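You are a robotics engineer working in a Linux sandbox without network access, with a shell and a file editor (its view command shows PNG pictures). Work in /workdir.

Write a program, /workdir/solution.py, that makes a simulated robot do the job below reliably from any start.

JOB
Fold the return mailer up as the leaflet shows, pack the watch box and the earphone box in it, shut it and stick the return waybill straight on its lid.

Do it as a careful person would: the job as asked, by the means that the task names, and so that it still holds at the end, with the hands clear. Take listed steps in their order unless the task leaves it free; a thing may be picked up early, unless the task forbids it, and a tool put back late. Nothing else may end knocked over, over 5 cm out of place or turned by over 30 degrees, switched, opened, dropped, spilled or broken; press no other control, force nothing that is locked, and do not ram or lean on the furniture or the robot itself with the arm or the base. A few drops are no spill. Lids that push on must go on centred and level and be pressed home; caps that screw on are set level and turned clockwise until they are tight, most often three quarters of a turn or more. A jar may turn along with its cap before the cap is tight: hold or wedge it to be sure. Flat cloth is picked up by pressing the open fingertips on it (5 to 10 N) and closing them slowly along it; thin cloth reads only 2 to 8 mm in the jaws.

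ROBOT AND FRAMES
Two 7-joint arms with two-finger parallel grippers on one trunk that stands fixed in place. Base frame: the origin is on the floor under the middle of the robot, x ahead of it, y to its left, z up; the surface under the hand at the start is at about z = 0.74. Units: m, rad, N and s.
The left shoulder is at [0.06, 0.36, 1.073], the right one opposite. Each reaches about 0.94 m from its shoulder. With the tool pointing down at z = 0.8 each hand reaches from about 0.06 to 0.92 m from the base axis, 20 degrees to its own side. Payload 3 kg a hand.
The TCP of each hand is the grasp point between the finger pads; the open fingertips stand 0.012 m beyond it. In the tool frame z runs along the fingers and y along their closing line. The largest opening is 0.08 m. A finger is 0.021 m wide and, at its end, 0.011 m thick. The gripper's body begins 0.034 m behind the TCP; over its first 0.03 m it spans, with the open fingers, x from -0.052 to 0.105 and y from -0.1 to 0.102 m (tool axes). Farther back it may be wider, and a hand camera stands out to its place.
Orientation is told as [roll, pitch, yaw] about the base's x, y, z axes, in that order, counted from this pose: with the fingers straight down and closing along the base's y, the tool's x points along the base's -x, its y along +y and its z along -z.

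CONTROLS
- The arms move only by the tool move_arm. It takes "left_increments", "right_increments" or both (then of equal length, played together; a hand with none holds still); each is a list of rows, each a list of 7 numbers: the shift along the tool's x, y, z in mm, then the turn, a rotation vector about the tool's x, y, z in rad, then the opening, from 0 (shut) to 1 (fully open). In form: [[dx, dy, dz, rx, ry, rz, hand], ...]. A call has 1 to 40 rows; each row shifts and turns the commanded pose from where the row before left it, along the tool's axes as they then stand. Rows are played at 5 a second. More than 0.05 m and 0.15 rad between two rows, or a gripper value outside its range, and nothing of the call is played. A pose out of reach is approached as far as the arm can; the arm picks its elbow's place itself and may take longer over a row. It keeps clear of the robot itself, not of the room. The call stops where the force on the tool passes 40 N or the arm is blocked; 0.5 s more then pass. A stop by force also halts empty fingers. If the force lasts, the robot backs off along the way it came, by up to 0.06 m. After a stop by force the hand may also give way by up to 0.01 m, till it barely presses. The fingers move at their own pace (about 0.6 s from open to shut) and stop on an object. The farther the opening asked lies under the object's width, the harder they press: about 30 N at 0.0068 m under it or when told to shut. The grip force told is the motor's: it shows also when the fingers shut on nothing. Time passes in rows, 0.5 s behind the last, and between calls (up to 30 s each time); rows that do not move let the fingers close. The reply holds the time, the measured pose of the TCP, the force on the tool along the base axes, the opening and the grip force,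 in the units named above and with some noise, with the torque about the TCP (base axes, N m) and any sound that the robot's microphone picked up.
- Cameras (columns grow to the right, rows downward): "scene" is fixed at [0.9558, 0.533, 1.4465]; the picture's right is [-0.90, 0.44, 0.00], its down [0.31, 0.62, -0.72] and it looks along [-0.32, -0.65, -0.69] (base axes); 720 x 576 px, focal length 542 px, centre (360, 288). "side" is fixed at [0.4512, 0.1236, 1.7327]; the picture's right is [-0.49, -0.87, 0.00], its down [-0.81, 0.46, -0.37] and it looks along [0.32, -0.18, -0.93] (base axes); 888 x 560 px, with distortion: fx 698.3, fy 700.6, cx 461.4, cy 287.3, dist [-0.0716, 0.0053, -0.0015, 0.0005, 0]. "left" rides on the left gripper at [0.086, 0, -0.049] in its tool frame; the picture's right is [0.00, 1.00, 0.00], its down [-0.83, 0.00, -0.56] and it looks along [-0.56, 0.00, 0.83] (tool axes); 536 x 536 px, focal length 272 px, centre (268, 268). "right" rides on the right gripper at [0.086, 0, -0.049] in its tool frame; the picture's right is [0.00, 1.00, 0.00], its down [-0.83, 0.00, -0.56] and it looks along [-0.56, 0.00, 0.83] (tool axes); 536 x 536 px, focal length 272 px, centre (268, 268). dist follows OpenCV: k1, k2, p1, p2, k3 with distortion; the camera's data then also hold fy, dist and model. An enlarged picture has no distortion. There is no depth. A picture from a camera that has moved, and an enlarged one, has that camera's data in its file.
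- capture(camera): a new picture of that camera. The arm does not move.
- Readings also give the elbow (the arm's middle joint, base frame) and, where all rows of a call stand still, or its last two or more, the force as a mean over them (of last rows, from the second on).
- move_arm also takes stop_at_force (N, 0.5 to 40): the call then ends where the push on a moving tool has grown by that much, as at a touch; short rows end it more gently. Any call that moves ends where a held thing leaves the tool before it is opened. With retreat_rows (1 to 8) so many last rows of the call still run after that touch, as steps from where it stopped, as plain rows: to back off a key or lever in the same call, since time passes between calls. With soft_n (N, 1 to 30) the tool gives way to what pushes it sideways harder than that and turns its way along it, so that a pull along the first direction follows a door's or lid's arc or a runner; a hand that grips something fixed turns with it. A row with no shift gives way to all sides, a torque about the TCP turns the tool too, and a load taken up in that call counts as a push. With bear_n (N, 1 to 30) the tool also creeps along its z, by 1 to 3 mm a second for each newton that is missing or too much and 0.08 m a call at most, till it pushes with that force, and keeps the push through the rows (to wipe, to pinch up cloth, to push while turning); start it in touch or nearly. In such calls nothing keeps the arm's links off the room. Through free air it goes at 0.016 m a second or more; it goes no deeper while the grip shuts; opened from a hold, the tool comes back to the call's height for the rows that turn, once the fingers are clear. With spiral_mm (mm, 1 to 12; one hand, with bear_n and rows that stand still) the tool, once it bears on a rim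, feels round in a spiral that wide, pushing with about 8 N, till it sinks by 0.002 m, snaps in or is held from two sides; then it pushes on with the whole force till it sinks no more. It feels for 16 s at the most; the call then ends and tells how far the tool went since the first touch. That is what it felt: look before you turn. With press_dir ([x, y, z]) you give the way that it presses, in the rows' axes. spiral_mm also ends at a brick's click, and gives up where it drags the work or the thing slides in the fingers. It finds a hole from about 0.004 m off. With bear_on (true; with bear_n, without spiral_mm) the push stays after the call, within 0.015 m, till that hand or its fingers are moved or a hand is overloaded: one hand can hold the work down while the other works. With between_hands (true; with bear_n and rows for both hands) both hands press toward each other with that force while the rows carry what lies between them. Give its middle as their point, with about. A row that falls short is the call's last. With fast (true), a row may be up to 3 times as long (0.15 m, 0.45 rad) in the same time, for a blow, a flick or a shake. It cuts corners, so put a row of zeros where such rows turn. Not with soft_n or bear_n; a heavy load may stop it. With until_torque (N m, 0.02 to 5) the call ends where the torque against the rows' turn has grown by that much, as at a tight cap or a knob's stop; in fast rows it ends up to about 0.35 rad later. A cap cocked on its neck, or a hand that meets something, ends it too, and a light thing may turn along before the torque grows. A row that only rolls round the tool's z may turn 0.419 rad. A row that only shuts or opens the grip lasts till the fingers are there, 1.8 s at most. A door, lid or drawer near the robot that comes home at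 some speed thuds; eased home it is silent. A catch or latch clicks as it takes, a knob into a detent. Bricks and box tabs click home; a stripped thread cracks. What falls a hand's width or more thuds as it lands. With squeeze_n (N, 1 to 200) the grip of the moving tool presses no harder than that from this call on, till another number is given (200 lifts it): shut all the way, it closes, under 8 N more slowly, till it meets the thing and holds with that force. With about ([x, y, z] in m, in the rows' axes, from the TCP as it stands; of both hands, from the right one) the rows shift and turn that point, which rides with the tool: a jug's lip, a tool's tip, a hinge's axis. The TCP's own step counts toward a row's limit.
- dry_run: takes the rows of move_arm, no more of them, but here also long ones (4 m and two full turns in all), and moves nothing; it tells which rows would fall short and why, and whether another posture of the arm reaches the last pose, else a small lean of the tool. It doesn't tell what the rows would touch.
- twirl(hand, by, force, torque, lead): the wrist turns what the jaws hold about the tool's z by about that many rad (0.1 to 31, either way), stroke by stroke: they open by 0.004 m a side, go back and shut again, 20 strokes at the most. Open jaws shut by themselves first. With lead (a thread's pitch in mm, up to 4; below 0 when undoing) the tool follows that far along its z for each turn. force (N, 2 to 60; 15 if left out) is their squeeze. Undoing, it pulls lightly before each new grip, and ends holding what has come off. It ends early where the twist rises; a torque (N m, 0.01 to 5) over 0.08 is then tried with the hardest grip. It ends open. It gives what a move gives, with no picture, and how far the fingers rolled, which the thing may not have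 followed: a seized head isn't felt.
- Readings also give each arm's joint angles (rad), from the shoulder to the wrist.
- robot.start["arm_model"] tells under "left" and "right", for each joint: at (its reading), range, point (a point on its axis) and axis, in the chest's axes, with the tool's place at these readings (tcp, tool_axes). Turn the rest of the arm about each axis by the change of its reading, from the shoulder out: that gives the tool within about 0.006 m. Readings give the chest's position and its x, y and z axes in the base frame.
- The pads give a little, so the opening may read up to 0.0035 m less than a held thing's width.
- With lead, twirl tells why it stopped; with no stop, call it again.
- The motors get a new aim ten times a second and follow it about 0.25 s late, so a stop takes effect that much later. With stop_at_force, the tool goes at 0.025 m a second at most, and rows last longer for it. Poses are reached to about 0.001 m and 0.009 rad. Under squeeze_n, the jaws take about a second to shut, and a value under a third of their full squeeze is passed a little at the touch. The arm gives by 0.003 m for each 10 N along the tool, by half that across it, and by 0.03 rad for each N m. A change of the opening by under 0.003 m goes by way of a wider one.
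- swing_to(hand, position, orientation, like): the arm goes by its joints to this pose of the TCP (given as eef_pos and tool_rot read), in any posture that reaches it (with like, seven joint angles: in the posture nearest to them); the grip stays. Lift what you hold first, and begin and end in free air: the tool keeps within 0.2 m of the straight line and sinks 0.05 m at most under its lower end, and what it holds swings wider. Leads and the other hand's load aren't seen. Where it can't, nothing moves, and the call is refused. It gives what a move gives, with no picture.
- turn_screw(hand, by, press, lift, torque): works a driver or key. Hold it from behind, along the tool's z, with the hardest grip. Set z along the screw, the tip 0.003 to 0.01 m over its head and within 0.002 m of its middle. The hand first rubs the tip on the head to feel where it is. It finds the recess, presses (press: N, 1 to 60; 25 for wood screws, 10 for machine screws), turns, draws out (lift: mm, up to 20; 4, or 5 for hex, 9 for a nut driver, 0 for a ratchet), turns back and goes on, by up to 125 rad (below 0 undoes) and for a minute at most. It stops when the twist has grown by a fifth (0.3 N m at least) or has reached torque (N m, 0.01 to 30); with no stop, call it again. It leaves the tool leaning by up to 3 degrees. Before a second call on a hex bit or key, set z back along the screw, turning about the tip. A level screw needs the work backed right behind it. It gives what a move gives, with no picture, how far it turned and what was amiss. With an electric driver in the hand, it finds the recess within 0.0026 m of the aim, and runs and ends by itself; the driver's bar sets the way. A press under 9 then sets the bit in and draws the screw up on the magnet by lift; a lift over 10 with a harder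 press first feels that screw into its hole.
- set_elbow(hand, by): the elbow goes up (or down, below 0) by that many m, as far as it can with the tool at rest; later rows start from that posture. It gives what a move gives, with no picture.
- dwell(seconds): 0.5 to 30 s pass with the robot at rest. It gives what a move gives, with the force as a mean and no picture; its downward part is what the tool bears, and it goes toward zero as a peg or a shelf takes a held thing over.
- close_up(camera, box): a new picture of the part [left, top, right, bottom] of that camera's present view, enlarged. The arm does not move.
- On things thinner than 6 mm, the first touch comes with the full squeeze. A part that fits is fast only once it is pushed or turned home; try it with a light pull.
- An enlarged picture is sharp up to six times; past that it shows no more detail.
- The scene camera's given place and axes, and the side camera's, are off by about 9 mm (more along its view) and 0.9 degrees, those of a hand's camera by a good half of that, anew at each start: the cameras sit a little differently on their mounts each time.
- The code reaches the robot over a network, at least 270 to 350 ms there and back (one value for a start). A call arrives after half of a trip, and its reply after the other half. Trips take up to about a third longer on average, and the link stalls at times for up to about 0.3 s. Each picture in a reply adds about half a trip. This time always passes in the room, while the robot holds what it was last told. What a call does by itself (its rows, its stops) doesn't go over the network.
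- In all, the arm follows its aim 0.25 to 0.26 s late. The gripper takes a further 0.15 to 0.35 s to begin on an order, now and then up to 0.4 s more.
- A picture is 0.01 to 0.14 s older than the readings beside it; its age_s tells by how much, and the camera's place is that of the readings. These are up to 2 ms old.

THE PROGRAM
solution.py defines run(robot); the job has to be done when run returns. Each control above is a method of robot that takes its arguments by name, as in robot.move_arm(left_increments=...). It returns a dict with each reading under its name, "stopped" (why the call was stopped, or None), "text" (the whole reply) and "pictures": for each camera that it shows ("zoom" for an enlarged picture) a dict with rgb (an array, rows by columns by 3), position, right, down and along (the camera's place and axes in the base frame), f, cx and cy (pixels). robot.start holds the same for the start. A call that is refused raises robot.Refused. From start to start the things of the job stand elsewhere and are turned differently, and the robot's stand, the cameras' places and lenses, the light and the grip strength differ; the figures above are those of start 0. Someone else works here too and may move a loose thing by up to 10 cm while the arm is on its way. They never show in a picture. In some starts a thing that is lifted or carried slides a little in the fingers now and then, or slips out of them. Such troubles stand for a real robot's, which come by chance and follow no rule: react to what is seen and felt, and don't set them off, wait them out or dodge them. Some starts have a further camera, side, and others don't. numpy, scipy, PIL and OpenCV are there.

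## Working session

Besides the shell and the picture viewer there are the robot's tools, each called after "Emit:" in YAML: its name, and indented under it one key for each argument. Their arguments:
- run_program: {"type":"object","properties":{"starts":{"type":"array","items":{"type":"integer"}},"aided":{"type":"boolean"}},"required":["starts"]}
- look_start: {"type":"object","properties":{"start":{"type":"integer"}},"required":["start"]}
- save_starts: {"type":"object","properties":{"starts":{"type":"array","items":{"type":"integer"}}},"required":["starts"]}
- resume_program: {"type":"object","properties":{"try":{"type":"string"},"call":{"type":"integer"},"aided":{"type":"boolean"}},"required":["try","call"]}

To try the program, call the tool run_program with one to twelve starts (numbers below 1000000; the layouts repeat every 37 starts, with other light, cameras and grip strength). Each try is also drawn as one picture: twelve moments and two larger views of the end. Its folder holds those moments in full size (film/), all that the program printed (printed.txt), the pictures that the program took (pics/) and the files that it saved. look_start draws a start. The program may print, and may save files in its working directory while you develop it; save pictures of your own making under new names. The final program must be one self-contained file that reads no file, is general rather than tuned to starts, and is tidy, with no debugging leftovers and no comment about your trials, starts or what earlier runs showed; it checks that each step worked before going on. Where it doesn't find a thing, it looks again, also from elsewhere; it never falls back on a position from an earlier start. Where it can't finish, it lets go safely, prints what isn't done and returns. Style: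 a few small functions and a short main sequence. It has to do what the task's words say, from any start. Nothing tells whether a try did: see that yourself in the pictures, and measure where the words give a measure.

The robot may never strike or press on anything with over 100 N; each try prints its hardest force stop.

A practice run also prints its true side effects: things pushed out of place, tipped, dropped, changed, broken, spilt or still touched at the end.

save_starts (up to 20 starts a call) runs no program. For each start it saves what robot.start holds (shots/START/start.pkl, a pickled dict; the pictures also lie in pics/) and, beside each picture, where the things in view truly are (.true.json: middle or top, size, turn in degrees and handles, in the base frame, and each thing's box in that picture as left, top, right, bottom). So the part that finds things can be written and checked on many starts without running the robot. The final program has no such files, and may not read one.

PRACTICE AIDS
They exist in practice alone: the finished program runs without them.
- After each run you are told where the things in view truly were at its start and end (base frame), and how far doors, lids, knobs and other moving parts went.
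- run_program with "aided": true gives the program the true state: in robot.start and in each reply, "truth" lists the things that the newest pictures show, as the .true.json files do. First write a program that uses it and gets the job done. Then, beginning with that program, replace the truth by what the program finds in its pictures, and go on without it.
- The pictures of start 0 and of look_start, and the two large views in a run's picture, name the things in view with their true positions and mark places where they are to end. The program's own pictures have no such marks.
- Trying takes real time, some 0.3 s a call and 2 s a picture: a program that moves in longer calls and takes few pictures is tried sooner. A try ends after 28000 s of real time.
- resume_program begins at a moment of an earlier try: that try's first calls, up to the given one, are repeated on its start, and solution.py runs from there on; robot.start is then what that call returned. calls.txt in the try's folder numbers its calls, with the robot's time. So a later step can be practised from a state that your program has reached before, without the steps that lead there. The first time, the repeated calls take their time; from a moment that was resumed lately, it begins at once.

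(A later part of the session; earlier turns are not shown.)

```bash
cd /workdir; ls; ls src dev; wc -l src/*; cat mk; cat src/a_base.py src/b_robot.py
```

```text
dev
mk
pics
runs
shots
solution.py
src
start0
dev:
chk.py
e1.py
e2.py
e3.py
e4.py
env.py
fake.py
g.py
geo.py
kin.py
lab.py
last.py
lay.py
lib.py
m_047.py
mk
mont.py
off.py
states.py
tail.py
topview.py
x.py

src:
a_base.py
b_robot.py
c_fold.py
d_shut.py
m.py
z_dev.py
   76 src/a_base.py
  232 src/b_robot.py
  205 src/c_fold.py
  132 src/d_shut.py
   15 src/m.py
   48 src/z_dev.py
  708 total
#!/bin/bash
cd /workdir; cat src/[a-y]_*.py src/z_dev.py src/m.py > solution.py; python3 -c "import solution"
import re
from itertools import product

import cv2
import numpy as np
from scipy.spatial.distance import cdist
from scipy.spatial.transform import Rotation

# Lengths are in mm and angles in degrees unless a name says otherwise.
TABLE = 740.0
LEFT, RIGHT = -1, 1
NAME = {LEFT: 'left', RIGHT: 'right'}
DOWN = np.diag([-1.0, 1.0, -1.0])
X, Y, Z = np.eye(3)
REST = (0.0, 0.0, 0.1, 2.3, 0.0, 0.9, 0.1)


class Trouble(Exception):
    """A step did not work out."""


def cos(angle):
    return np.cos(np.radians(angle))


def sin(angle):
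    return np.sin(np.radians(angle))


def turn(axis, angle):
    return cv2.Rodrigues(np.asarray(axis, float) * np.radians(angle))[0]


def rotvec(matrix):
    return Rotation.from_matrix(matrix).as_rotvec()


def hand(azimuth, lean=0, tilt=0):
    """Tool axes: camera toward the azimuth, wrist leaning away from it and tilted along the jaws."""
    return turn(Z, azimuth + 180) @ DOWN @ turn(Y, lean) @ turn(X, tilt)


class Frame:
    """A place on the table. With side LEFT, poses written for the right hand come out mirrored."""

    def __init__(self, x, y, yaw, side=RIGHT, z=TABLE, pitch=0):
        self.x, self.y, self.yaw, self.side, self.pitch = x, y, yaw, side, pitch
        self.origin, self.axes = np.array([x, y, z]), turn(Z, yaw) @ turn(X, pitch)

    def on(self, side):
        return self.moved((0, 0, 0), 0, side)

    def moved(self, local, pitch=0, side=None):
        x, y, z = self.point(local)
        return Frame(x, y, self.yaw, side or self.side, z, self.pitch + pitch)

    def point(self, local):
        return self.origin + (np.asarray(local, float) * [self.side, 1, 1]) @ self.axes.T

    def local(self, point):
        return (np.asarray(point, float) - self.origin) @ self.axes * [self.side, 1, 1]

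    def pose(self, local, axes, gap=0, spot=(0, 0, 12), rows=None):
        """The waypoint that puts a spot of the tool at a local point, with the jaws a gap apart."""
        tcp = np.asarray(local, float) - axes @ spot
        axes = np.diag([self.side, 1, 1]) @ axes @ np.diag([1, self.side, 1])
        return self.point(tcp), self.axes @ axes, gap, rows


def raised(waypoint, by, rows=None):
    return waypoint[0] + by * Z, waypoint[1], waypoint[2], rows


def stay(rows, gap=None):
    return None, None, gap, rows


class Arm:
    """Kinematics of one arm, with balls that cover its links."""

    def __init__(self, start, side):
        model, chest = start['arm_model'][NAME[side]], np.array(start['chest axes'])
        origin = np.array(start['chest position']) * 1000
        self.side, self.zero, self.limits = side, np.array(model['at']), np.array(model['range'])
        self.points = np.array(model['point']) @ chest * 1000 + origin
        self.axes = np.array(model['axis']) @ chest
        self.axes /= np.linalg.norm(self.axes, axis=1, keepdims=True)
        self.tcp = np.array(model['tcp']) @ chest * 1000 + origin
        self.tool = Rotation.from_matrix((np.array(model['tool_axes']) @ chest).T).as_matrix()

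    def forward(self, joints):
        spin, shift, points, axes = np.eye(3), np.zeros(3), [], []
        for point, axis, change in zip(self.points, self.axes, joints - self.zero):
            points.append(spin @ point + shift)
            axes.append(spin @ axis)
            step = cv2.Rodrigues(axis * change)[0]
            shift, spin = shift + spin @ (point - step @ point), spin @ step
        return spin @ self.tcp + shift, spin @ self.tool, np.array(points), np.array(axes)

    def linearise(self, joints):
        tcp, tool, points, hinges = self.forward(joints)
        return tcp, tool, np.vstack([np.cross(hinges, (tcp - points) / 1000).T, 0.3 * hinges.T])

    def solve(self, joints, position, axes, rounds=5):
        """The nearest joint angles for a pose, and by how much they miss it."""
        for _ in range(rounds):
            tcp, tool, jacobian = self.linearise(joints)
            error = np.r_[(position - tcp) / 1000, 0.3 * cv2.Rodrigues(axes @ tool.T)[0].ravel()]
            if np.linalg.norm(error) < 3e-4:
                break
            change = jacobian.T @ np.linalg.solve(jacobian @ jacobian.T + 1e-4 * np.eye(6), error)
            joints = np.clip(joints + change * min(1, 0.3 / abs(change).max()), *self.limits.T)
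        return joints, 1000 * np.linalg.norm(error)

    def room(self, joints):
        return np.minimum(joints - self.limits[:, 0], self.limits[:, 1] - joints).min()

    def follow(self, joints, samples):
        """The largest miss along a path, how easy the path is (1 at best) and the arm's balls at each row."""
        miss, ease, balls = 0, 1, []
        for position, axes, gap in samples:
            before, (joints, error) = joints, self.solve(joints, position, axes)
            miss = max(miss, error)
            ease = min(ease, self.room(joints) / 0.2, (joints[5] - 0.05) / 0.3, (2.1 - abs(joints[[0, 2]]).max()) / 0.5, (0.75 - abs(joints - before).max()) / 0.4, 1.5 - error / 4)
            balls.append(self.balls(joints, gap))
        return miss, ease, balls

    def swivels(self, joints):
        """Chains of postures that swing the elbow while the hand stays where it is."""
        (position, axes, jacobian), chains = self.linearise(joints), []
        for way in np.outer((-1, 1), np.linalg.svd(jacobian)[2][-1]):
            chain = [joints]
            for _ in range(7):
                free = np.linalg.svd(self.linearise(chain[-1])[2])[2][-1]
                way = free * np.sign(free @ way)
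                posture, error = self.solve(chain[-1] + 0.5 * way, position, axes, 10)
                elbow = self.forward(posture)[2][3]
                if error > 1 or self.room(posture) < 0.05 or abs(posture[0]) > 1.8 or elbow[2] < TABLE + 330 or elbow[1] * self.side > -130:
                    break
                chain = chain + [posture]
                chains.append(chain)
        return chains

    def balls(self, joints, gap):
        tcp, tool, points, hinges = self.forward(joints)
        local = [(0, y, -55, 22) for y in range(-80, 81, 20)] + [(0, y, -78, 28) for y in range(-75, 76, 25)]
        local += [(0, 0, -z, 47) for z in (125, 160, 200, 245)]
        local += [(-38, 0, -52, 18), (-38, 0, -75, 18), (92, 0, -57, 20), (70, 0, -72, 9), (50, 0, -86, 9)]
        for way in (-1, 1):
            local += [(0, way * (gap / 2 + y), z, r) for y, z, r in ((5, 4, 8), (13, -14, 9), (17, -27, 11))]
            local.append((0, way * 62, -125, 32))
        local = np.array(local, float)
        wrist, bulge = points[5], hinges[5] * self.side
        forearm = hinges[4] * np.sign(hinges[4] @ (wrist - points[3]))
        links = [(wrist - forearm * back + bulge * out, r) for back, out, r in (
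            (0, -5, 54), (0, 55, 54), (15, 78, 47), (55, 94, 40), (95, 94, 38), (135, 82, 36),
            (175, 55, 45), (215, 15, 60), (260, 0, 60))]
        links += [((wrist + tcp - 207 * tool[:, 2]) / 2, 48), (points[3], 75), (points[2], 65)]
        return np.vstack([np.c_[tcp + local[:, :3] @ tool.T, local[:, 3]], [np.r_[c, r] for c, r in links]])


def clearance(first, second):
    """The least distance between the arms, given the balls of each at every row."""
    pairs = [(first[min(row, len(first) - 1)], second[min(row, len(second) - 1)]) for row in range(max(len(first), len(second)))]
    return min((cdist(a[:, :3], b[:, :3]) - a[:, 3:] - b[:, 3]).min() for a, b in pairs)


class Bot:
    """Moves the hands through waypoints (position, axes, gap, rows) given in the base frame."""

    def __init__(self, robot):
        self.robot, self.last = robot, robot.start
        self.arm = {side: Arm(robot.start, side) for side in NAME}
        self.aim = {side: self.pose(side) for side in NAME}
        self.gap = {side: min(80, self.width(side)) for side in NAME}

    def read(self, side, key):
        return np.array(self.last[f'{NAME[side]}_{key}'])

    def pose(self, side):
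        return self.read(side, 'eef_pos') * 1000, Rotation.from_euler('xyz', self.read(side, 'tool_rot')).as_matrix() @ DOWN

    def width(self, side):
        return float(self.read(side, 'grip_width')) * 1000

    def force(self, side):
        mean = f'{NAME[side]}_mean force' in self.last
        return self.read(side, 'mean force' if mean else 'contact_force')

    def samples(self, side, waypoints, step=45, spin=0.14):
        """One (position, axes, gap) for each row."""
        (position, axes), gap, out = self.aim[side], self.gap[side], []
        for to, to_axes, to_gap, rows in waypoints:
            shift = np.zeros(3) if to is None else to - position
            twist = np.zeros(3) if to_axes is None else rotvec(axes.T @ to_axes)
            widen = 0 if to_gap is None else to_gap - gap
            rows = max(rows or 1, int(np.ceil(max(np.linalg.norm(shift) / (48 if rows else step), np.linalg.norm(twist) / spin))))
            for part in np.arange(1, rows + 1) / rows:
                out.append((position + shift * part, axes @ cv2.Rodrigues(twist * part)[0], gap + widen * (part if to is not None else 1)))
            position, axes, gap = out[-1]
        return out

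    def follow(self, side, samples, joints=None):
        joints = self.read(side, 'joint angles') if joints is None else joints
        return self.arm[side].follow(joints, samples or [(*self.pose(side), self.gap[side])])

    def rehearse(self, plan):
        """The largest miss, the ease and the least clearance between the arms."""
        misses, eases, balls = zip(*(self.follow(side, plan.get(side)) for side in NAME))
        return max(misses), min(ease for side, ease in zip(NAME, eases) if side in plan), clearance(*balls)

    def move(self, paths, step=45, spin=0.14, **options):
        plan = {side: self.samples(side, path, step, spin) for side, path in paths.items()}
        miss, _, clear = self.rehearse(plan)
        if miss > 8 or clear < -5:
            raise Trouble('the arms cannot make this move')
        length = max(map(len, plan.values()))
        for first in range(0, length, 40):
            rows = {}
            for side, samples in plan.items():
                rows[NAME[side] + '_increments'] = []
                for row in range(first, min(first + 40, length)):
                    (position, axes), (to, to_axes, gap) = self.aim[side], samples[min(row, len(samples) - 1)]
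                    change = np.r_[(to - position) @ axes, rotvec(axes.T @ to_axes), np.clip(gap / 80, 0, 1)]
                    rows[NAME[side] + '_increments'].append(change.round(7).tolist())
                    self.aim[side], self.gap[side] = (to, to_axes), gap
            self.last = self.robot.move_arm(**rows, **options)
            if self.last['stopped']:
                self.aim = {side: self.pose(side) for side in NAME}
                lost = re.search(r'row (\d+) \((\w+) hand\): the held thing left', self.last['stopped'])
                if not lost or self.gap[LEFT if lost[2] == NAME[LEFT] else RIGHT] < 5:
                    raise Trouble(self.last['stopped'])
                row = first + int(lost[1]) - 1
                return self.move({side: [(*sample, 1) for sample in samples[min(row, len(samples) - 1):]] for side, samples in plan.items()})
        for side in plan:
            if np.linalg.norm(self.pose(side)[0] - self.aim[side][0]) > 14 + 0.35 * np.linalg.norm(self.force(side)):
                self.aim[side] = self.pose(side)
                raise Trouble('an arm fell short')

    def route(self, side, path, height):
        """Waypoints up to a height, across and down to the path's start, turning the way that suits the wrist."""
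        (position, axes), (to, to_axes, gap, _) = self.aim[side], path[0]
        start, end = (np.r_[p[:2], max(p[2], TABLE + height)] for p in (position, to))
        headings = [np.degrees(np.arctan2(m[1, 0] + m[0, 1], m[0, 0] - m[1, 1])) for m in (axes, to_axes)]
        leans = [rotvec(hand(heading).T @ m) for heading, m in zip(headings, (axes, to_axes))]
        shortest, ways = (headings[1] - headings[0] + 180) % 360 - 180, []
        for by in [shortest] + [shortest - 360 * np.sign(shortest)] * int(abs(shortest) > 20):
            rows = int(np.ceil(max(np.linalg.norm(end - start) / 45, np.hypot(np.radians(by), np.linalg.norm(leans[1] - leans[0])) / 0.125, 1)))
            across = [(start + (end - start) * part, hand(headings[0] + by * part) @ cv2.Rodrigues(leans[0] + (leans[1] - leans[0]) * part)[0], gap, None)
                      for part in np.arange(1, rows + 1) / rows]
            way = [(start, axes, None, None)] + across + path[:1]
            ways.append((self.follow(side, self.samples(side, way + path[1:]))[1], way))
            if ways[-1][0] > 0:
                break
        return max(ways, key=lambda way: way[0])[1]

    def arrange(self, paths, enough=0.9):
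        """Swing the elbows, with the hands at rest, into postures that suit the paths."""
        plan = {side: self.samples(side, path) for side, path in paths.items()}
        _, ease, clear = self.rehearse(plan)
        if ease > enough and clear > 15 + 35 * enough:
            return
        options = []
        for side in NAME:
            joints = self.read(side, 'joint angles')
            chains = [[joints]] + (self.arm[side].swivels(joints) if side in plan else [])
            options.append([(chain, *self.follow(side, plan.get(side), chain[-1])[1:]) for chain in chains])

        def merit(pair):
            chains, eases, balls = zip(*pair)
            worst = min((clearance(*balls) - 15) / 35, *(ease for side, ease in zip(NAME, eases) if side in plan))
            return worst + 0.1 * sum(eases) - 0.02 * sum(map(len, chains))
        for side, (chain, _, _) in zip(NAME, max(product(*options), key=merit)):
            all(self.swing(side, posture) for posture in chain[1:])

    def swing(self, side, posture, pose=None):
        """Change the posture by a joint move; tells whether the arm found a way."""
        position, axes = pose or self.aim[side]
        posture = self.arm[side].solve(np.array(posture, float), position, axes, 30)[0]
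        try:
            self.last = self.robot.swing_to(hand=NAME[side], position=(position / 1000).tolist(), like=posture.tolist(),
                                            orientation=Rotation.from_matrix(axes @ DOWN).as_euler('xyz').tolist())
        except self.robot.Refused:
            return False
        self.aim[side] = self.pose(side) if self.last['stopped'] else (position, axes)
        return not self.last['stopped']

    def go(self, paths, height=170):
        """Travel over everything to the starts of the paths; one hand waits for the other where they would meet."""
        routes = {side: self.route(side, path, height) for side, path in paths.items()}
        orders = [routes] + [{**routes, side: [stay(len(self.samples(-side, routes[-side])))] + routes[side]}
                             for side in routes if -side in routes]
        clearances = []
        for order in orders:
            clearances.append(self.rehearse({side: self.samples(side, path) for side, path in order.items()})[2])
            if clearances[-1] > 40:
                break
        self.arrange(orders[np.argmax(clearances)], 0.4)
        self.move(orders[np.argmax(clearances)])
        self.arrange(paths)

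    def visit(self, side, path, height=170, **options):
        self.go({side: path}, height)
        self.move({side: path[1:]}, **options)

    def wait(self, seconds):
        self.last = self.robot.dwell(seconds=seconds)
```

```bash
cd /workdir; cat src/c_fold.py
```

```text
def park(bot, *sides, height=270):
    bot.go({side: [(np.array([560, -side * 320, TABLE + 270.0]), DOWN, 80, None)] for side in sides or NAME}, height)
    for side in sides or NAME:
        if abs(bot.read(side, 'joint angles') - REST).max() > 0.6:
            bot.swing(side, REST)


def hold_front(frame, side, angle, lift=0, rows=None, gap=0, tool=None):
    """The pose whose jaws lie about the front wall when that stands at an angle."""
    point = [82, -61.5 - 51 * cos(angle), 1.5 + 51 * sin(angle) + lift]
    return frame.on(side).pose(point, turn(X, 90 - (tool or angle)) @ hand(0, -6), gap, (0, 0, 0), rows)


def press_down(frame, x, y, axes, gap=80):
    """Waypoints from over the card till the fingertips press on it."""
    spot = (-10 * np.sign(axes[2, 0]), 0, 12)
    return [frame.pose((x, y, z), axes, gap, spot, rows) for z, rows in ((40, None), (10, 3), (-4, 10))] + [stay(2)]


def slide_blank(bot, frame, goal):
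    """Push the flat blank along with a finger in the corner behind each side flap."""
    def at(place, y, z, rows=None, x=170):
        return {side: [place.on(side).pose((x, y, z), hand(-125, 0, -5), 80, (0, -45, 12), rows)] for side in NAME}
    bot.go(at(frame, 84, 25), 120)
    bot.move(at(frame, 80, 1.4, 10))
    bot.move(at(frame, 71, 1.4, 3))
    bot.move(at(goal, 70, 1.4), step=7, spin=0.03)
    bot.move({side: at(goal, 80, 2, 3, 182)[side] + at(goal, 80, 100, x=182)[side] for side in NAME})


def raise_front_wall(bot, side, frame):
    """The front wall juts out over the table's edge: lift it with a finger while the other hand holds the base."""
    def finger(point, rows=None):
        return frame.on(side).pose(point, hand(90, 30), 0, (10, 0, 12), rows)

    def under(angle, rows=None):
        edge = np.array([60, -61.5 - 63 * cos(angle) - 1.5 * sin(angle), 1.5 + 63 * sin(angle) - 1.5 * cos(angle)])
        slope = max(angle, 60)
        return finger(edge + 18 * np.array([0, cos(slope), -sin(slope)]), rows)
    press = press_down(frame.on(-side), 60, 22, hand(-90, 30))
    reach = [finger((60, -140, 90)), finger((60, -140, 30)), finger((60, -140, -22), 4), under(-6, 4)]
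    lift = [under(angle) for angle in range(0, 101, 5)] + [stay(4)] + [under(angle) for angle in range(85, 30, -10)]
    bot.go({-side: press, side: reach + lift}, 100)
    bot.move({-side: press, side: reach})
    bot.move({side: lift + [finger((60, -135, 35)), reach[0]]})
    park(bot, -side, height=150)


def take_front_wall(bot, side, frame, angle, ahead=(), height=100):
    """Pinch the front wall where it stands."""
    steep = np.clip(angle + 14, 62, 89)
    around = hold_front(frame, side, angle, -1, 5, 60, steep)
    over = raised(around, 45)
    path = [(over[0] - 45 * frame.axes[:, 1], *over[1:]), over, around, hold_front(frame, side, angle, -1, 2, 30, steep), hold_front(frame, side, steep, rows=4), stay(3)]
    bot.go({side: path + list(ahead)}, height)
    bot.move({side: path})
    if not 1.2 < bot.width(side) < 5:
        raise Trouble('the front wall is not in the jaws')


def let_go(bot, side):
    position = bot.aim[side][0]
    bot.move({side: [stay(3, 50), (position + 35 * Z, None, None, None), (position + 60 * Z - 45 * X, None, None, None)]})


def raise_back_wall(bot, side, frame, goal):
    """Draw the blank to its working place. One hand pins the back wall while the other swings the base up."""
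    def swung(angle):
        position, axes, gap, _ = hold_front(goal, side, 80 + 0.38 * angle, 123 * sin(angle) + 2)
        return position + goal.axes @ Y * (123 - 123 * cos(angle)), axes, gap, None
    carry = [hold_front(frame, side, 80, 2), hold_front(goal, side, 80, 2)]
    up, down = [swung(angle) for angle in range(4, 89, 4)] + [stay(3)], [swung(angle) for angle in range(82, 1, -8)]
    bend = [hold_front(goal, side, angle) for angle in range(90, 126, 7)] + [stay(15), hold_front(goal, side, 70)]
    pin = press_down(goal.on(-side), 90, 104, hand(90, -22, 15), 0)
    take_front_wall(bot, side, frame, 46, carry + up + down + bend)
    bot.move({side: carry}, step=25)
    bot.visit(-side, pin, 130)
    NOTE(bot, 'pinned')
    bot.move({side: up + down[:5]})
    bot.move({-side: [raised(pin[0], -20, 3), raised(pin[0], 160)]})
    bot.move({side: down[5:] + bend})
    let_go(bot, side)
    NOTE(bot, 'back')


def overbend_back_wall(bot, side, frame, start):
    """Card keeps a good half of a bend, so the back wall is pressed far over to make it stand upright."""
    def behind(angle, reach=218, off=0, rows=None):
        point = (35, 61.5 + reach * cos(angle) + off * sin(angle), 1.5 + reach * sin(angle) - off * cos(angle))
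        lean = np.interp(angle, (40, 110, 132, 150), (-22, 5, 40, 36))
        return frame.on(side).pose(point, hand(-90, lean), 0, (10, 0, 12), rows)
    press = press_down(frame.on(-side), 200, 0, hand(0, -15))
    over = [raised(behind(start - 5, 262), 90), behind(start - 5, 262), behind(start - 3, 238), behind(start + 3, 226)]
    over += [behind(angle) for angle in np.linspace(start + 8, 125, 18)]
    flat = [behind(angle, reach, 2, 3) for angle, reach in ((131, 190), (135, 150), (139, 110), (142, 80), (146, 58))]
    away = [behind(146, 58, 2, 2), behind(138, 60, 6), behind(125, 120, 15), behind(110, 200, 15), behind(100, 230, 15), behind(80, 290)]
    bot.go({-side: press, side: over + flat + away}, 230)
    bot.move({-side: press})
    bot.move({side: over + flat})
    NOTE(bot, '146')
    bot.move({side: [behind(160, 54, 2, 6), stay(3)]})
    NOTE(bot, 'flat', 1)
    bot.wait(4)
    bot.move({side: away})
    bot.move({-side: [raised(press[0], 130)]})
    NOTE(bot, 'back')


def fold_ears(bot, side, frame):
    """Push the front ear in with the back of a finger, hook the back ear from under the wing and push it in too."""
    frame = frame.on(side)

    def around(angle, reach, off):
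        return np.array([100 + reach * cos(angle) + off * sin(angle), 61.5 - reach * sin(angle) + off * cos(angle), 0])

    def front(angle, out=0):
        return frame.pose(around(angle, 42, 11) * [1, -1, 1] + (out, 0, 38), hand(-90, -10), 80, (0, 45, 12))

    def hook(angle, out=0, back=6):
        azimuth, lean, tilt, gap, reach = (np.interp(angle, (-35, 0, 90), values) for values in (
            (255, 215, 145), (35, 52, 46), (-5, 3, 15), (80, 80, 51), (50, 50, 40)))
        return frame.pose(around(angle, reach, 3) + (out, back, 45), hand(azimuth, lean, tilt), gap, (0, gap / 2, 8))

    def back(angle, out=0):
        sunk, azimuth = (np.interp(angle, (60, 150), values) for values in ((0, 6), (-74, -86)))
        return frame.pose(around(angle, 42, 11) + (out, sunk, 37), hand(azimuth, -28), 80, (0, 45, 12))

    bot.visit(side, [raised(hook(-35, 45, 14), 50), hook(-35, 20, 14), hook(-35, 0, 14)] + [hook(angle) for angle in range(-30, 91, 10)]
              + [stay(4)] + [hook(angle) for angle in range(75, 20, -15)] + [hook(25, 30), raised(hook(25, 75, -60), 60)], 90)
    NOTE(bot, 'hooked')
    bot.visit(side, [raised(front(-25), 50)] + [front(angle) for angle in range(-25, 146, 10)] + [stay(8)]
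              + [front(angle) for angle in range(135, 60, -10)] + [front(60, 45)], 100)
    NOTE(bot, 'front ear')
    bot.visit(side, [raised(back(25, 45), 35), back(25, 30)] + [back(angle) for angle in range(25, 156, 10)] + [stay(8)], 60)
    NOTE(bot, 'back ear bent')
    bot.move({side: [back(angle) for angle in range(145, 60, -10)] + [back(60, 35), raised(back(70, 110), 55)]})
    NOTE(bot, 'back ear')


def raise_side_wall(bot, side, frame, slack):
    """The other hand lifts the mailer by its front wall so that a finger gets under the side flap."""
    def under(angle, out=0, up=0, rows=None):
        slope = max(angle, 42)
        edge = np.array([103.3 + 130 * cos(angle) + 1.5 * sin(angle), -5, 1.5 + 130 * sin(angle) - 1.5 * cos(angle)])
        axes = hand(180 - 25 * max(angle - 30, 0) / 60, 48)
        return frame.on(side).pose(edge - 20 * np.array([cos(slope), 0, sin(slope)]) + (out, 0, up), axes, 0, (10, 0, 12), rows)
    if slack:
        lift, reach = [(70, 0), (58, 100)], [under(28, 60), under(28, 15, rows=5)]
        lower = [(66, 50, under(28, rows=4)), (74, 0, under(28, rows=8)), (89, 0, under(32, rows=4))]
    else:
        lift, reach = [(89, 130)], [under(0, 50, 110), under(0, 0, 112, 5)]
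        lower = [(89, 120 * (1 - angle / 48), under(angle, 0, 120 * (1 - angle / 48), 3)) for angle in range(0, 49, 12)]
    fold = [under(angle) for angle in range(36 if slack else 52, 95, 4)] + [stay(4)]
    fold += [under(angle) for angle in range(85, 35, -9)] + [under(40, 35, 20)]
    bot.go({side: reach + fold}, 100)
    bot.move({-side: [hold_front(frame, -side, *step) for step in lift] + [stay(2)]}, step=14)
    bot.move({side: reach})
    bot.move({-side: [hold_front(frame, -side, angle, up, pose[3]) for angle, up, pose in lower], side: [pose for *_, pose in lower]})
    NOTE(bot, 'on finger')
    bot.move({side: fold})
    NOTE(bot, 'flap')


def nudge_back_wall(bot, side, frame, angle=89):
    """Jolts let the back wall sink open: set it upright again."""
    def behind(angle, reach=222, rows=None):
        point = (62, 63 + reach * cos(angle), 1.5 + reach * sin(angle))
        return frame.on(side).pose(point, hand(-90, 0, -15), 0, (10, 0, 12), rows)
    bot.visit(side, [behind(58, 300), behind(58), behind(72, rows=4), behind(angle, rows=12), stay(3),
                     behind(angle - 8, rows=6), behind(angle - 10, 290)], 285)


def roll_side_wall(bot, side, frame):
    """One finger wraps the flap over and down, the other backs the outer wall; a squeeze sets the tabs."""
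    def finger(x, z, gap, tilt, rows=None):
        return frame.on(side).pose((x, -4, z), hand(-90, -6, tilt), gap, (0, gap / 2, 12), rows)
    upright = [finger(x, z, 10, -22) for x, z in ((250, 100), (246, 74), (226, 58))]
    upright += [finger(116 + 108 * cos(angle), 1.5 + 108 * sin(angle), np.interp(angle, (48, 72), (10, 45)), -20) for angle in range(30, 91, 6)]
    over = [finger(x, z, 45, tilt, 2) for x, z, tilt in ((104, 108, -17), (92, 104, -20), (80, 98, -23), (72, 88, -25), (67, 76, -25))]
    down = [finger(x, z, gap, tilt, 3) for x, z, gap, tilt in (
        (66, 64, 45, -22), (67, 52, 42, -16), (73, 40, 35, -10), (82, 32, 26, -6), (89, 30, 18, -3))]
    bot.go({side: upright + over + down}, 110)
    bot.move({side: upright + over + [stay(2)]})
    NOTE(bot, 'over')
    bot.move({side: down + [stay(2)]})
    NOTE(bot, 'down')
    seat_tabs(bot, side, frame)


def seat_tabs(bot, side, frame):
    def astride(z, gap, rows=None, x=100):
        return frame.on(side).pose((x, -4, z), hand(-90, -6), gap, rows=rows)
    clicks = 0
    for gap, z in ((7, 22), (7, 19), (4, 20), (8.5, 20)):
        bot.move({side: [astride(38, gap, 6, 99), stay(4)]})
        NOTE(bot, 'squeezed')
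        bot.move({side: [astride(z, gap, 5), stay(3)]})
        NOTE(bot, f'pressed {z} {bot.pose(side)[0][2] - 752:.1f}')
        clicks += bot.last['text'].count('click')
        if clicks >= 2:
            break
    bot.move({side: [astride(24, gap, 3), stay(3, 30), astride(28, 30, 3), astride(110, 30)]})
    NOTE(bot, 'done')
```

```bash
cd /workdir; cat src/d_shut.py src/z_dev.py src/m.py; cat dev/m_047.py; sed -n '/^def main/,$p' runs/051_start17/solution.py
```

```text
def lid_frame(frame, pitch=-4):
    """Origin on the lid's crease, z up the lid, which is pitched from upright toward the front."""
    return frame.moved((0, 66, 64.3), pitch)


WATCH = hand(0, 0, 25)
def pack(bot, item, frame, watch):
    """The earphones go on the base and the watch across them, with the hand tilted clear of the lid."""
    width = 50 if watch else 52
    place = ((0, -7, 69), WATCH) if watch else ((0, 5, 31), hand(-90))
    drop = frame.pose(*place, 0, (0, 0, 9))
    over = frame.pose((0, -22, 110), place[1], 0, (0, 0, 9))
    ways = [item.pose((0, 0, 7), hand(azimuth), 80) for azimuth in (0, 180)]
    grasp = min(ways, key=lambda way: abs(np.degrees(np.arctan2(way[1][1, 0], way[1][0, 0])) + 30))
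    bot.visit(LEFT, [raised(grasp, 70), raised(grasp, 0, 6), stay(4, 0)], 270)
    x, y, _ = frame.local(grasp[0])
    bot.move({LEFT: [(grasp[0] + 90 * Z, None, 0, None), stay(4), (frame.point((min(x, -280), y, 110)), None, 0, None)]}, step=25)
    NOTE(bot, 'lifted')
    bot.go({LEFT: [frame.pose((-280, -50, 110), place[1], 0, (0, 0, 9)), over, drop]}, 100)
    bot.move({LEFT: [over, raised(drop, 15, 5), raised(drop, 0, 4), stay(2)]}, step=30)
    NOTE(bot, 'lowered')
    bot.move({LEFT: [stay(4, width + 8), (over[0], None, None, 6), (frame.point((-60, -90, 200)), None, None, None)]})
    NOTE(bot, 'placed')


def fold_tuck(bot, side, frame):
    """Pinch the tuck flap from above and turn it down toward the front."""
    def pinch(angle, gap=0, out=0, rows=None):
        return lid_frame(frame.on(side)).moved((0, 0, 120), angle).pose((55, 0, 36 + out), hand(180, 50), gap, rows=rows)
    turning = [pinch(angle) for angle in range(8, 97, 8)] + [stay(8)] + [pinch(angle) for angle in range(88, 47, -8)]
    bot.visit(side, [pinch(0, 60, 50), pinch(0, 60, 0, 4), stay(4, 0)] + turning + [stay(3, 40), pinch(48, 40, 50)], 285)


def fold_wing(bot, side, frame):
    """One finger wraps the wing over, the other backs the lid; a squeeze makes the fold stay."""
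    def finger(x, y, gap, tilt, rows=None):
        return lid_frame(frame.on(side)).pose((92 + x, y, 68), hand(180, 72, tilt), gap, (0, -gap / 2, 12), rows)
    wrap = [finger(*step, 2) for step in ((44, 14, 45, 17), (43, 0, 45, 17), (40, -11, 45, 20), (33, -23, 45, 23), (24, -31, 48, 25),
                                          (12, -36, 48, 25), (0, -37, 47, 22), (-12, -35, 42, 16), (-24, -28, 33, 10), (-30, -18, 22, 5))]
    flat = [finger(-31, -4.5, 6, 0, 4), stay(20, 0)]
    bot.visit(side, [finger(95, 28, 45, 17), finger(44, 28, 45, 17, 4)] + wrap + flat, 250)
    NOTE(bot, 'wing flat')
    bot.move({side: [finger(-31, -10, 17, 0, 3)] + wrap[:4:-1] + [finger(60, -40, 60, 20, 6)]})
    NOTE(bot, 'wing')


def shut_lid(bot, side, frame):
    """With a finger on the lid and one on the tuck flap, bend the flap in and lead it down behind the front wall."""
    def tips(pitch, bend, back, front):
        lid = lid_frame(frame.moved((0, -min(pitch / 3, 5), 0)), pitch)
        return frame.local(lid.point((0, 1.5, 120 - back))), frame.local(lid.moved((0, 0, 120), bend).point((0, 1.5, front)))

    def astride(pitch, bend, back, front=32, slack=0, rows=None):
        behind, ahead = tips(pitch, bend, back, front)
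        _, y, z = behind - ahead
        return frame.on(side).pose((behind + ahead) / 2, hand(0, 0, np.degrees(np.arctan2(z, y))), np.hypot(y, z) + slack, rows=rows)

    def push(pitch, tilt, rows):
        return frame.on(side).pose(tips(pitch, 90, 42, 0)[0], hand(0, 0, tilt), 80, (0, -40, 12), rows)
    catch = astride(6, 50, 13, 32, 0, 10)
    catch = [(catch[0] - 55 * catch[1][:, 2], *catch[1:]), catch]
    bend = [astride(*step, rows=4) for step in ((7, 66, 20), (8, 85, 30), (9, 102, 38), (10, 114, 42))]
    lead = [astride(pitch, 114, 42, rows=2) for pitch in range(14, 70, 5)]
    home = [push(70, 0, 8), push(80, 0, 5), push(90, 0, 8), push(94, 0, 4), stay(4)]
    bot.go({side: catch + bend + lead + home}, 245)
    bot.move({side: catch + [stay(2)]})
    NOTE(bot, 'caught', 1)
    bot.move({side: bend[:2] + [stay(2)]})
    NOTE(bot, 'bent 85')
    bot.move({side: bend[2:] + [stay(2)]})
    NOTE(bot, 'bent')
    bot.move({side: lead[:9] + [stay(2)]})
    NOTE(bot, 'led 55', 1)
    bot.move({side: lead[9:] + [stay(2)]})
    NOTE(bot, 'entered')
    bot.move({side: home[:2] + [stay(2)]})
    NOTE(bot, '80')
    bot.move({side: home[2:]})
    NOTE(bot, 'home')
    bot.move({side: [raised(home[2], 15, 5), raised(home[2], 100)]})
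    NOTE(bot, 'shut', 1)


def scoop(place, axes, angle, gap, rows=None, out=0):
    """The pose whose lower finger bears the waybill's end, turned up by an angle about its first bend."""
    point = (0, -20 - 31 * cos(angle) - out, 31 * sin(angle))
    return place.pose(point, axes, gap, (0, -np.sign(axes[2, 1]) * gap / 2, -2), rows)


def peel_waybill(bot, side, label, axes, slope):
    label = label.moved((0, 0, 75))
    reach = [raised(scoop(label, axes, 0, 36, out=25), 30), scoop(label, axes, -10, 36, 3, 25), scoop(label, axes, -10, 36, 4)]
    lift = [scoop(label, axes, angle, 36 - angle / 3, 2) for angle in np.linspace(0, slope, 5)] + [scoop(label, axes, slope, 0, 6), stay(4)]
    peel = [scoop(label.moved(shift), axes, slope, 0, rows) for shift, rows in (((0, -25, 50), 10), ((0, -25, 170), 6))]
    bot.go({side: reach + lift + peel}, 130)
    bot.move({side: reach + lift})
    NOTE(bot, 'pinched'); LAB(bot, label)
    bot.move({side: peel + [stay(2)]})
    NOTE(bot, 'peeled'); LAB(bot, label)


def lay_waybill(bot, side, frame, azimuth, slope):
    lid = frame.moved((0, 1.5, 66))
    def tool(tilt):
        return hand(azimuth, 0, tilt * cos(azimuth))
    axes, back = tool(90 - slope), -cos(azimuth) * side * side
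    def held(angle, up=0, rows=2):
        return scoop(lid.moved((0, (75 - 4 * (1 - angle / (slope + 6))) - 71 * cos(angle), 71 * sin(angle) + up)), axes, slope, 0, rows)
    def press(y, z, gap, tilt, rows):
        return lid.pose((0, y, z), tool(tilt), gap, (0, back * gap / 2, 12), rows)
    down = [held(slope + 6, 45), held(slope + 6, 0, 6)] + [held(angle, 1) for angle in np.linspace(slope, 0, 8)]
    end = (0, -20 - 31 * cos(slope), 31 * sin(slope) + 1)
    free = [lid.pose(end, tool(tilt), gap, (0, -back * gap / 2, -2), rows) for tilt, gap, rows in ((90 - slope, 20, 5), (-8, 48, 8))]
    hold = [press(6, -4, 48, -8, 4), stay(2), press(6, -4, 72, -8, 6), stay(2), press(6, 30, 72, -8, 3), press(6, 35, 0, 0, 3)]
    dabs = [press(y, z, 0, 0, rows) for y in (40, 20, 0, -20, -40) for z, rows in ((14, 2), (-4.5, 4), (-4.5, 2), (14, 2))]
    bot.go({side: down + free + hold + dabs}, 190)
    bot.move({side: down[:2] + [stay(2)]})
    NOTE(bot, 'touch'); LAB(bot, lid)
    bot.move({side: down[2:] + [stay(2)]})
    NOTE(bot, 'laid'); LAB(bot, lid)
    bot.move({side: free + hold[:2]})
    NOTE(bot, 'freed'); LAB(bot, lid)
    bot.move({side: hold[2:]})
    NOTE(bot, 'off'); LAB(bot, lid)
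    bot.move({side: dabs[:3]})
    NOTE(bot, 'dab')
    bot.move({side: dabs[3:-1]})
    NOTE(bot, 'dab')
    bot.move({side: dabs[-1:] + [raised(dabs[-1], 80)]})
    NOTE(bot, 'stuck'); LAB(bot, lid)
np.set_printoptions(precision=1, suppress=True, linewidth=200)
TRUTH = {}
def watch(bot):
    for t in bot.last.get('truth') or []:
        t['t'] = bot.last.get('time'); TRUTH[t['name'].replace('return mailer ', '')] = t
def true_frame(bot):
    watch(bot); t = TRUTH['return mailer']; return Frame(t['centre'][0] * 1000, t['centre'][1] * 1000, t['yaw'])
PIC = 1; JOINTS = 0
def NOTE(bot, tag='', pic=0):
    if 'truth' not in bot.last: return
    if pic and PIC: snap(bot)
    watch(bot); now = bot.last.get('time') or 0; t = TRUTH['return mailer']
    a = ' '.join(f"{n.replace('left ','L').replace('right ','R').replace(' wall','').replace('lid w','w').replace(' ','')}={u['now']:.0f}" for n, u in sorted(TRUTH.items()) if 'now' in u and u['t'] == now and abs(u['now']) > 1.5)
    print(f"{now:.0f}s {tag} | {a} | M", np.array(t['centre']) * 1000 - [0, 0, 741], t['yaw'], t['tilt'], '' if t['t'] == now else '(old)', '| FL', bot.force(LEFT), 'FR', bot.force(RIGHT), f'w {bot.width(LEFT):.1f} {bot.width(RIGHT):.1f}', bot.last.get('sound', '') or '', *([bot.read(s, 'joint angles') for s in NAME] if JOINTS else []))
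ARM17 = {'left': {'at': [0.19949, 0.22672, 0.09931, 2.03261, -0.02897, 0.88366, 0.31451], 'range': [[-2.86234, 2.86234], [-1.72788, 1.72788], [-2.86234, 2.86234], [0.10472, 3.03687], [-2.86234, 2.86234], [-0.57596, 3.12414], [-3.64774, 2.07694]], 'point': [[0.06, 0.36, 0.0], [0.06, 0.36, 0.0], [0.1296, 0.3459, 0.3079], [0.2064, 0.3221, 0.2895], [0.5392, 0.2163, 0.1096], [0.5392, 0.2163, 0.1096], [0.6228, 0.1891, 0.0026]], 'axis': [[0.0, 0.0, -1.0], [0.1981, 0.9802, 0.0], [-0.2203, 0.0445, -0.9744], [0.2919, 0.9562, -0.0223], [-0.7351, 0.2392, 0.6344], [0.3094, 0.9509, 0.0], [0.0001, -0.0001, 1.0]], 'slides': [False, False, False, False, False, False, False], 'tcp': [0.6228, 0.1891, -0.0974], 'tool_axes': [[-1.0, 0.0001, 0.0001], [0.0001, 1.0, 0.0001], [-0.0001, 0.0001, -1.0]]}, 'right': {'at': [0.15621, -0.17191, 0.09477, 2.2808, 0.01885, 1.03184, 0.23981], 'range': [[-2.86234, 2.86234], [-1.72788, 1.72788], [-2.86234, 2.86234], [0.10472, 3.03687], [-2.86234, 2.86234], [-0.57596, 3.12414], [-3.64774, 2.07694]], 'point': [[0.06, -0.36, 0.0], [0.06, -0.36, 0.0], [0.0066, -0.3684, 0.3113], [0.0853, -0.3481, 0.3254], [0.4462, -0.2583, 0.1991], [0.4462, -0.2583, 0.1991], [0.5317, -0.2373, 0.0922]], 'axis': [[0.0, 0.0, 1.0], [-0.1556, 0.9878, 0.0], [-0.169, -0.0266, 0.9853], [-0.2469, 0.9689, -0.0162], [0.8337, 0.2039, -0.5131], [-0.2375, 0.9714, 0.0], [0.0001, 0.0, -1.0]], 'slides': [False, False, False, False, False, False, False], 'tcp': [0.5317, -0.2373, -0.0078], 'tool_axes': [[-1.0, -0.0001, -0.0001], [-0.0001, 1.0, 0.0], [0.0001, 0.0, -1.0]]}}
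def snap(bot, cams=('scene', 'side')):
    watch(bot); c = np.array(TRUTH['return mailer']['centre']) + [0, 0, .05]
    for cam in cams:
        if cam not in CAM:
            try: CAM[cam] = bot.robot.capture(camera=cam)['pictures'][cam]
            except Exception: continue
        p = CAM[cam]; d = c - p['position']; z = d @ p['along']; u, v, r = p['cx'] + p['f'] * (d @ p['right']) / z, p['cy'] + p['f'] * (d @ p['down']) / z, p['f'] * .24 / z
        h, w = p['rgb'].shape[:2]
        bot.robot.close_up(camera=cam, box=[int(max(0, u - r)), int(max(0, v - r * .75)), int(min(w, u + r)), int(min(h, v + r * .75))])
CAM = {}
def LAB(bot, F):
    if 'truth' not in bot.last: return
    bot.last['truth'] = bot.robot.close_up(camera='right', box=[68, 136, 468, 536]).get('truth'); watch(bot)
    t = TRUTH['return waybill']; print('   label', F.local(np.array(t['centre']) * 1000), t['yaw'] - F.yaw, t['tilt'], 'tcp', F.local(bot.pose(RIGHT)[0]))
LOG = []
def logged(bot):
    move = bot.move
    def wrapped(paths, step=45, spin=0.14, **k):
        plan = {s: bot.samples(s, p, step, spin) for s, p in paths.items()}; q0 = {s: bot.read(s, 'joint angles') for s in NAME}; a0 = dict(bot.aim)
        try: move(paths, step, spin, **k)
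        finally: [print('   >>', x) for x in bot.last['text'].split('\n') if not any(k in x for k in ('left', 'right', 'chest', 'time:', 'stops so')) or 'click' in x]; LOG.append((a0, q0, plan, {s: bot.read(s, 'joint angles') for s in NAME}, bot.last['text']))
    bot.move = wrapped
def run(robot):
    robot.start.setdefault('arm_model', ARM17)
    bot = Bot(robot)
    for s in NAME:
        if bot.width(s) < 6: bot.gap[s] = 0
    logged(bot)
    try: main(bot)
    except Trouble as e:
        import traceback
        print('TROUBLE', e, [f'{f.name}:{f.lineno}' for f in traceback.extract_tb(e.__traceback__)][1:]); NOTE(bot)
    import pickle; pickle.dump(LOG, open('moves.pkl', 'wb'))
def main(bot):
    T = true_frame if 'truth' in bot.last else None
    P = Frame(510, -70, -90); now = bot.last['time'] if T else 0
    if not T: park(bot)
    F = lambda: T(bot) if T else P
    def item(n, d):
        t = TRUTH.get(n); return Frame(t['centre'][0] * 1000, t['centre'][1] * 1000, t['yaw']) if t else Frame(*d)
    for side in (LEFT,):
        take_front_wall(bot, -side, F().on(-side).moved((-60 * (side == LEFT), 0, 0)), 88, height=150); NOTE(bot, 'held')
        Q = F()
        fold_wing(bot, side, Q); let_go(bot, -side); park(bot); NOTE(bot, 'parked')
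    shut_lid(bot, RIGHT, F()); park(bot); NOTE(bot, 'end', 1)
    Q = F()
    peel_waybill(bot, RIGHT, Frame(513, -392, -77), hand(0, 0, 35), 55)
    lay_waybill(bot, RIGHT, Q, 0, 55); park(bot); NOTE(bot, 'end', 1)
def main(bot, first=0):
    E = 345; W = Frame(510, -10, -90); lead = LEFT; side = LEFT; T = true_frame if 'truth' in bot.last else None
    edge = Frame(E + 92, W.y, -90); now = bot.last['time'] if T else 0
    if now < 1 and 0:
        slide_blank(bot, T(bot) if T else Frame(496, -49, -85), edge); raise_front_wall(bot, lead, edge)
        raise_back_wall(bot, lead, T(bot) if T else edge, W)
        overbend_back_wall(bot, -lead, T(bot) if T else W, 32)
        park(bot)
        take_front_wall(bot, -side, T(bot) if T else W, 68, [hold_front(W, -side, 90), hold_front(W, -side, 58, 100)]); NOTE(bot, 'taken')
        bot.move({-side: [hold_front(W, -side, 90, 2), hold_front(W, -side, 89)]}, step=15); NOTE(bot, 'held')
        fold_ears(bot, side, W); raise_side_wall(bot, side, W, 1); nudge_back_wall(bot, side, W); NOTE(bot, 'nudged'); roll_side_wall(bot, side, W)
    P = Frame(510, -50, -90); V = Frame(510, 80, -90)
    if not T: take_front_wall(bot, LEFT, V, 88)
    bot.move({RIGHT: [raised(bot.aim[RIGHT] + (80,), 120)]}); park(bot, RIGHT)
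    bot.move({LEFT: [hold_front(V, LEFT, 89, 2), hold_front(P, LEFT, 89, 2), hold_front(P, LEFT, 89)]}, step=20); let_go(bot, LEFT); NOTE(bot, 'at P')
    pack(bot, Frame(758, 171, -119), P, False); pack(bot, Frame(570, 255, -16), P, True)
    F = lambda: T(bot) if T else P
    take_front_wall(bot, LEFT, F(), 88, height=150); bot.move({LEFT: [hold_front(P, LEFT, 89)]}); NOTE(bot, 'held', 1)
    fold_tuck(bot, RIGHT, P); NOTE(bot, 'tuck'); fold_wing(bot, RIGHT, P); let_go(bot, LEFT); park(bot)
    take_front_wall(bot, RIGHT, F().moved((-42, 0, 0)), 88); fold_wing(bot, LEFT, P); let_go(bot, RIGHT, 40); park(bot)
    shut_lid(bot, LEFT, F()); park(bot); NOTE(bot, 'end', 1)
def main(bot):
    T = true_frame if 'truth' in bot.last else None
    P = Frame(510, -70, -90); V = Frame(510, 80, -90)
    if not T: park(bot); take_front_wall(bot, LEFT, V, 88)
    roll_side_wall(bot, RIGHT, V); park(bot, RIGHT)
    bot.move({LEFT: [hold_front(V, LEFT, 89, 2), hold_front(P, LEFT, 89, 2), hold_front(P, LEFT, 89)]}, step=20); let_go(bot, LEFT); NOTE(bot, 'at P')
    F = lambda: T(bot) if T else P
    def item(n, d):
        t = TRUTH.get(n); return Frame(t['centre'][0] * 1000, t['centre'][1] * 1000, t['yaw']) if t else Frame(*d)
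    pack(bot, item('earphone box', (758, 171, -119)), P, False); pack(bot, item('watch box', (570, 255, -16)), P, True)
    for side in (RIGHT, LEFT):
        take_front_wall(bot, -side, F().on(-side).moved((-42 * (side == LEFT), 0, 0)), 88, height=150); NOTE(bot, 'held')
        Q = F()
        if side == RIGHT: fold_tuck(bot, side, Q); NOTE(bot, 'tuck')
        fold_wing(bot, side, Q); let_go(bot, -side); park(bot); NOTE(bot, 'parked')
    shut_lid(bot, RIGHT, F()); park(bot); NOTE(bot, 'end', 1)
```

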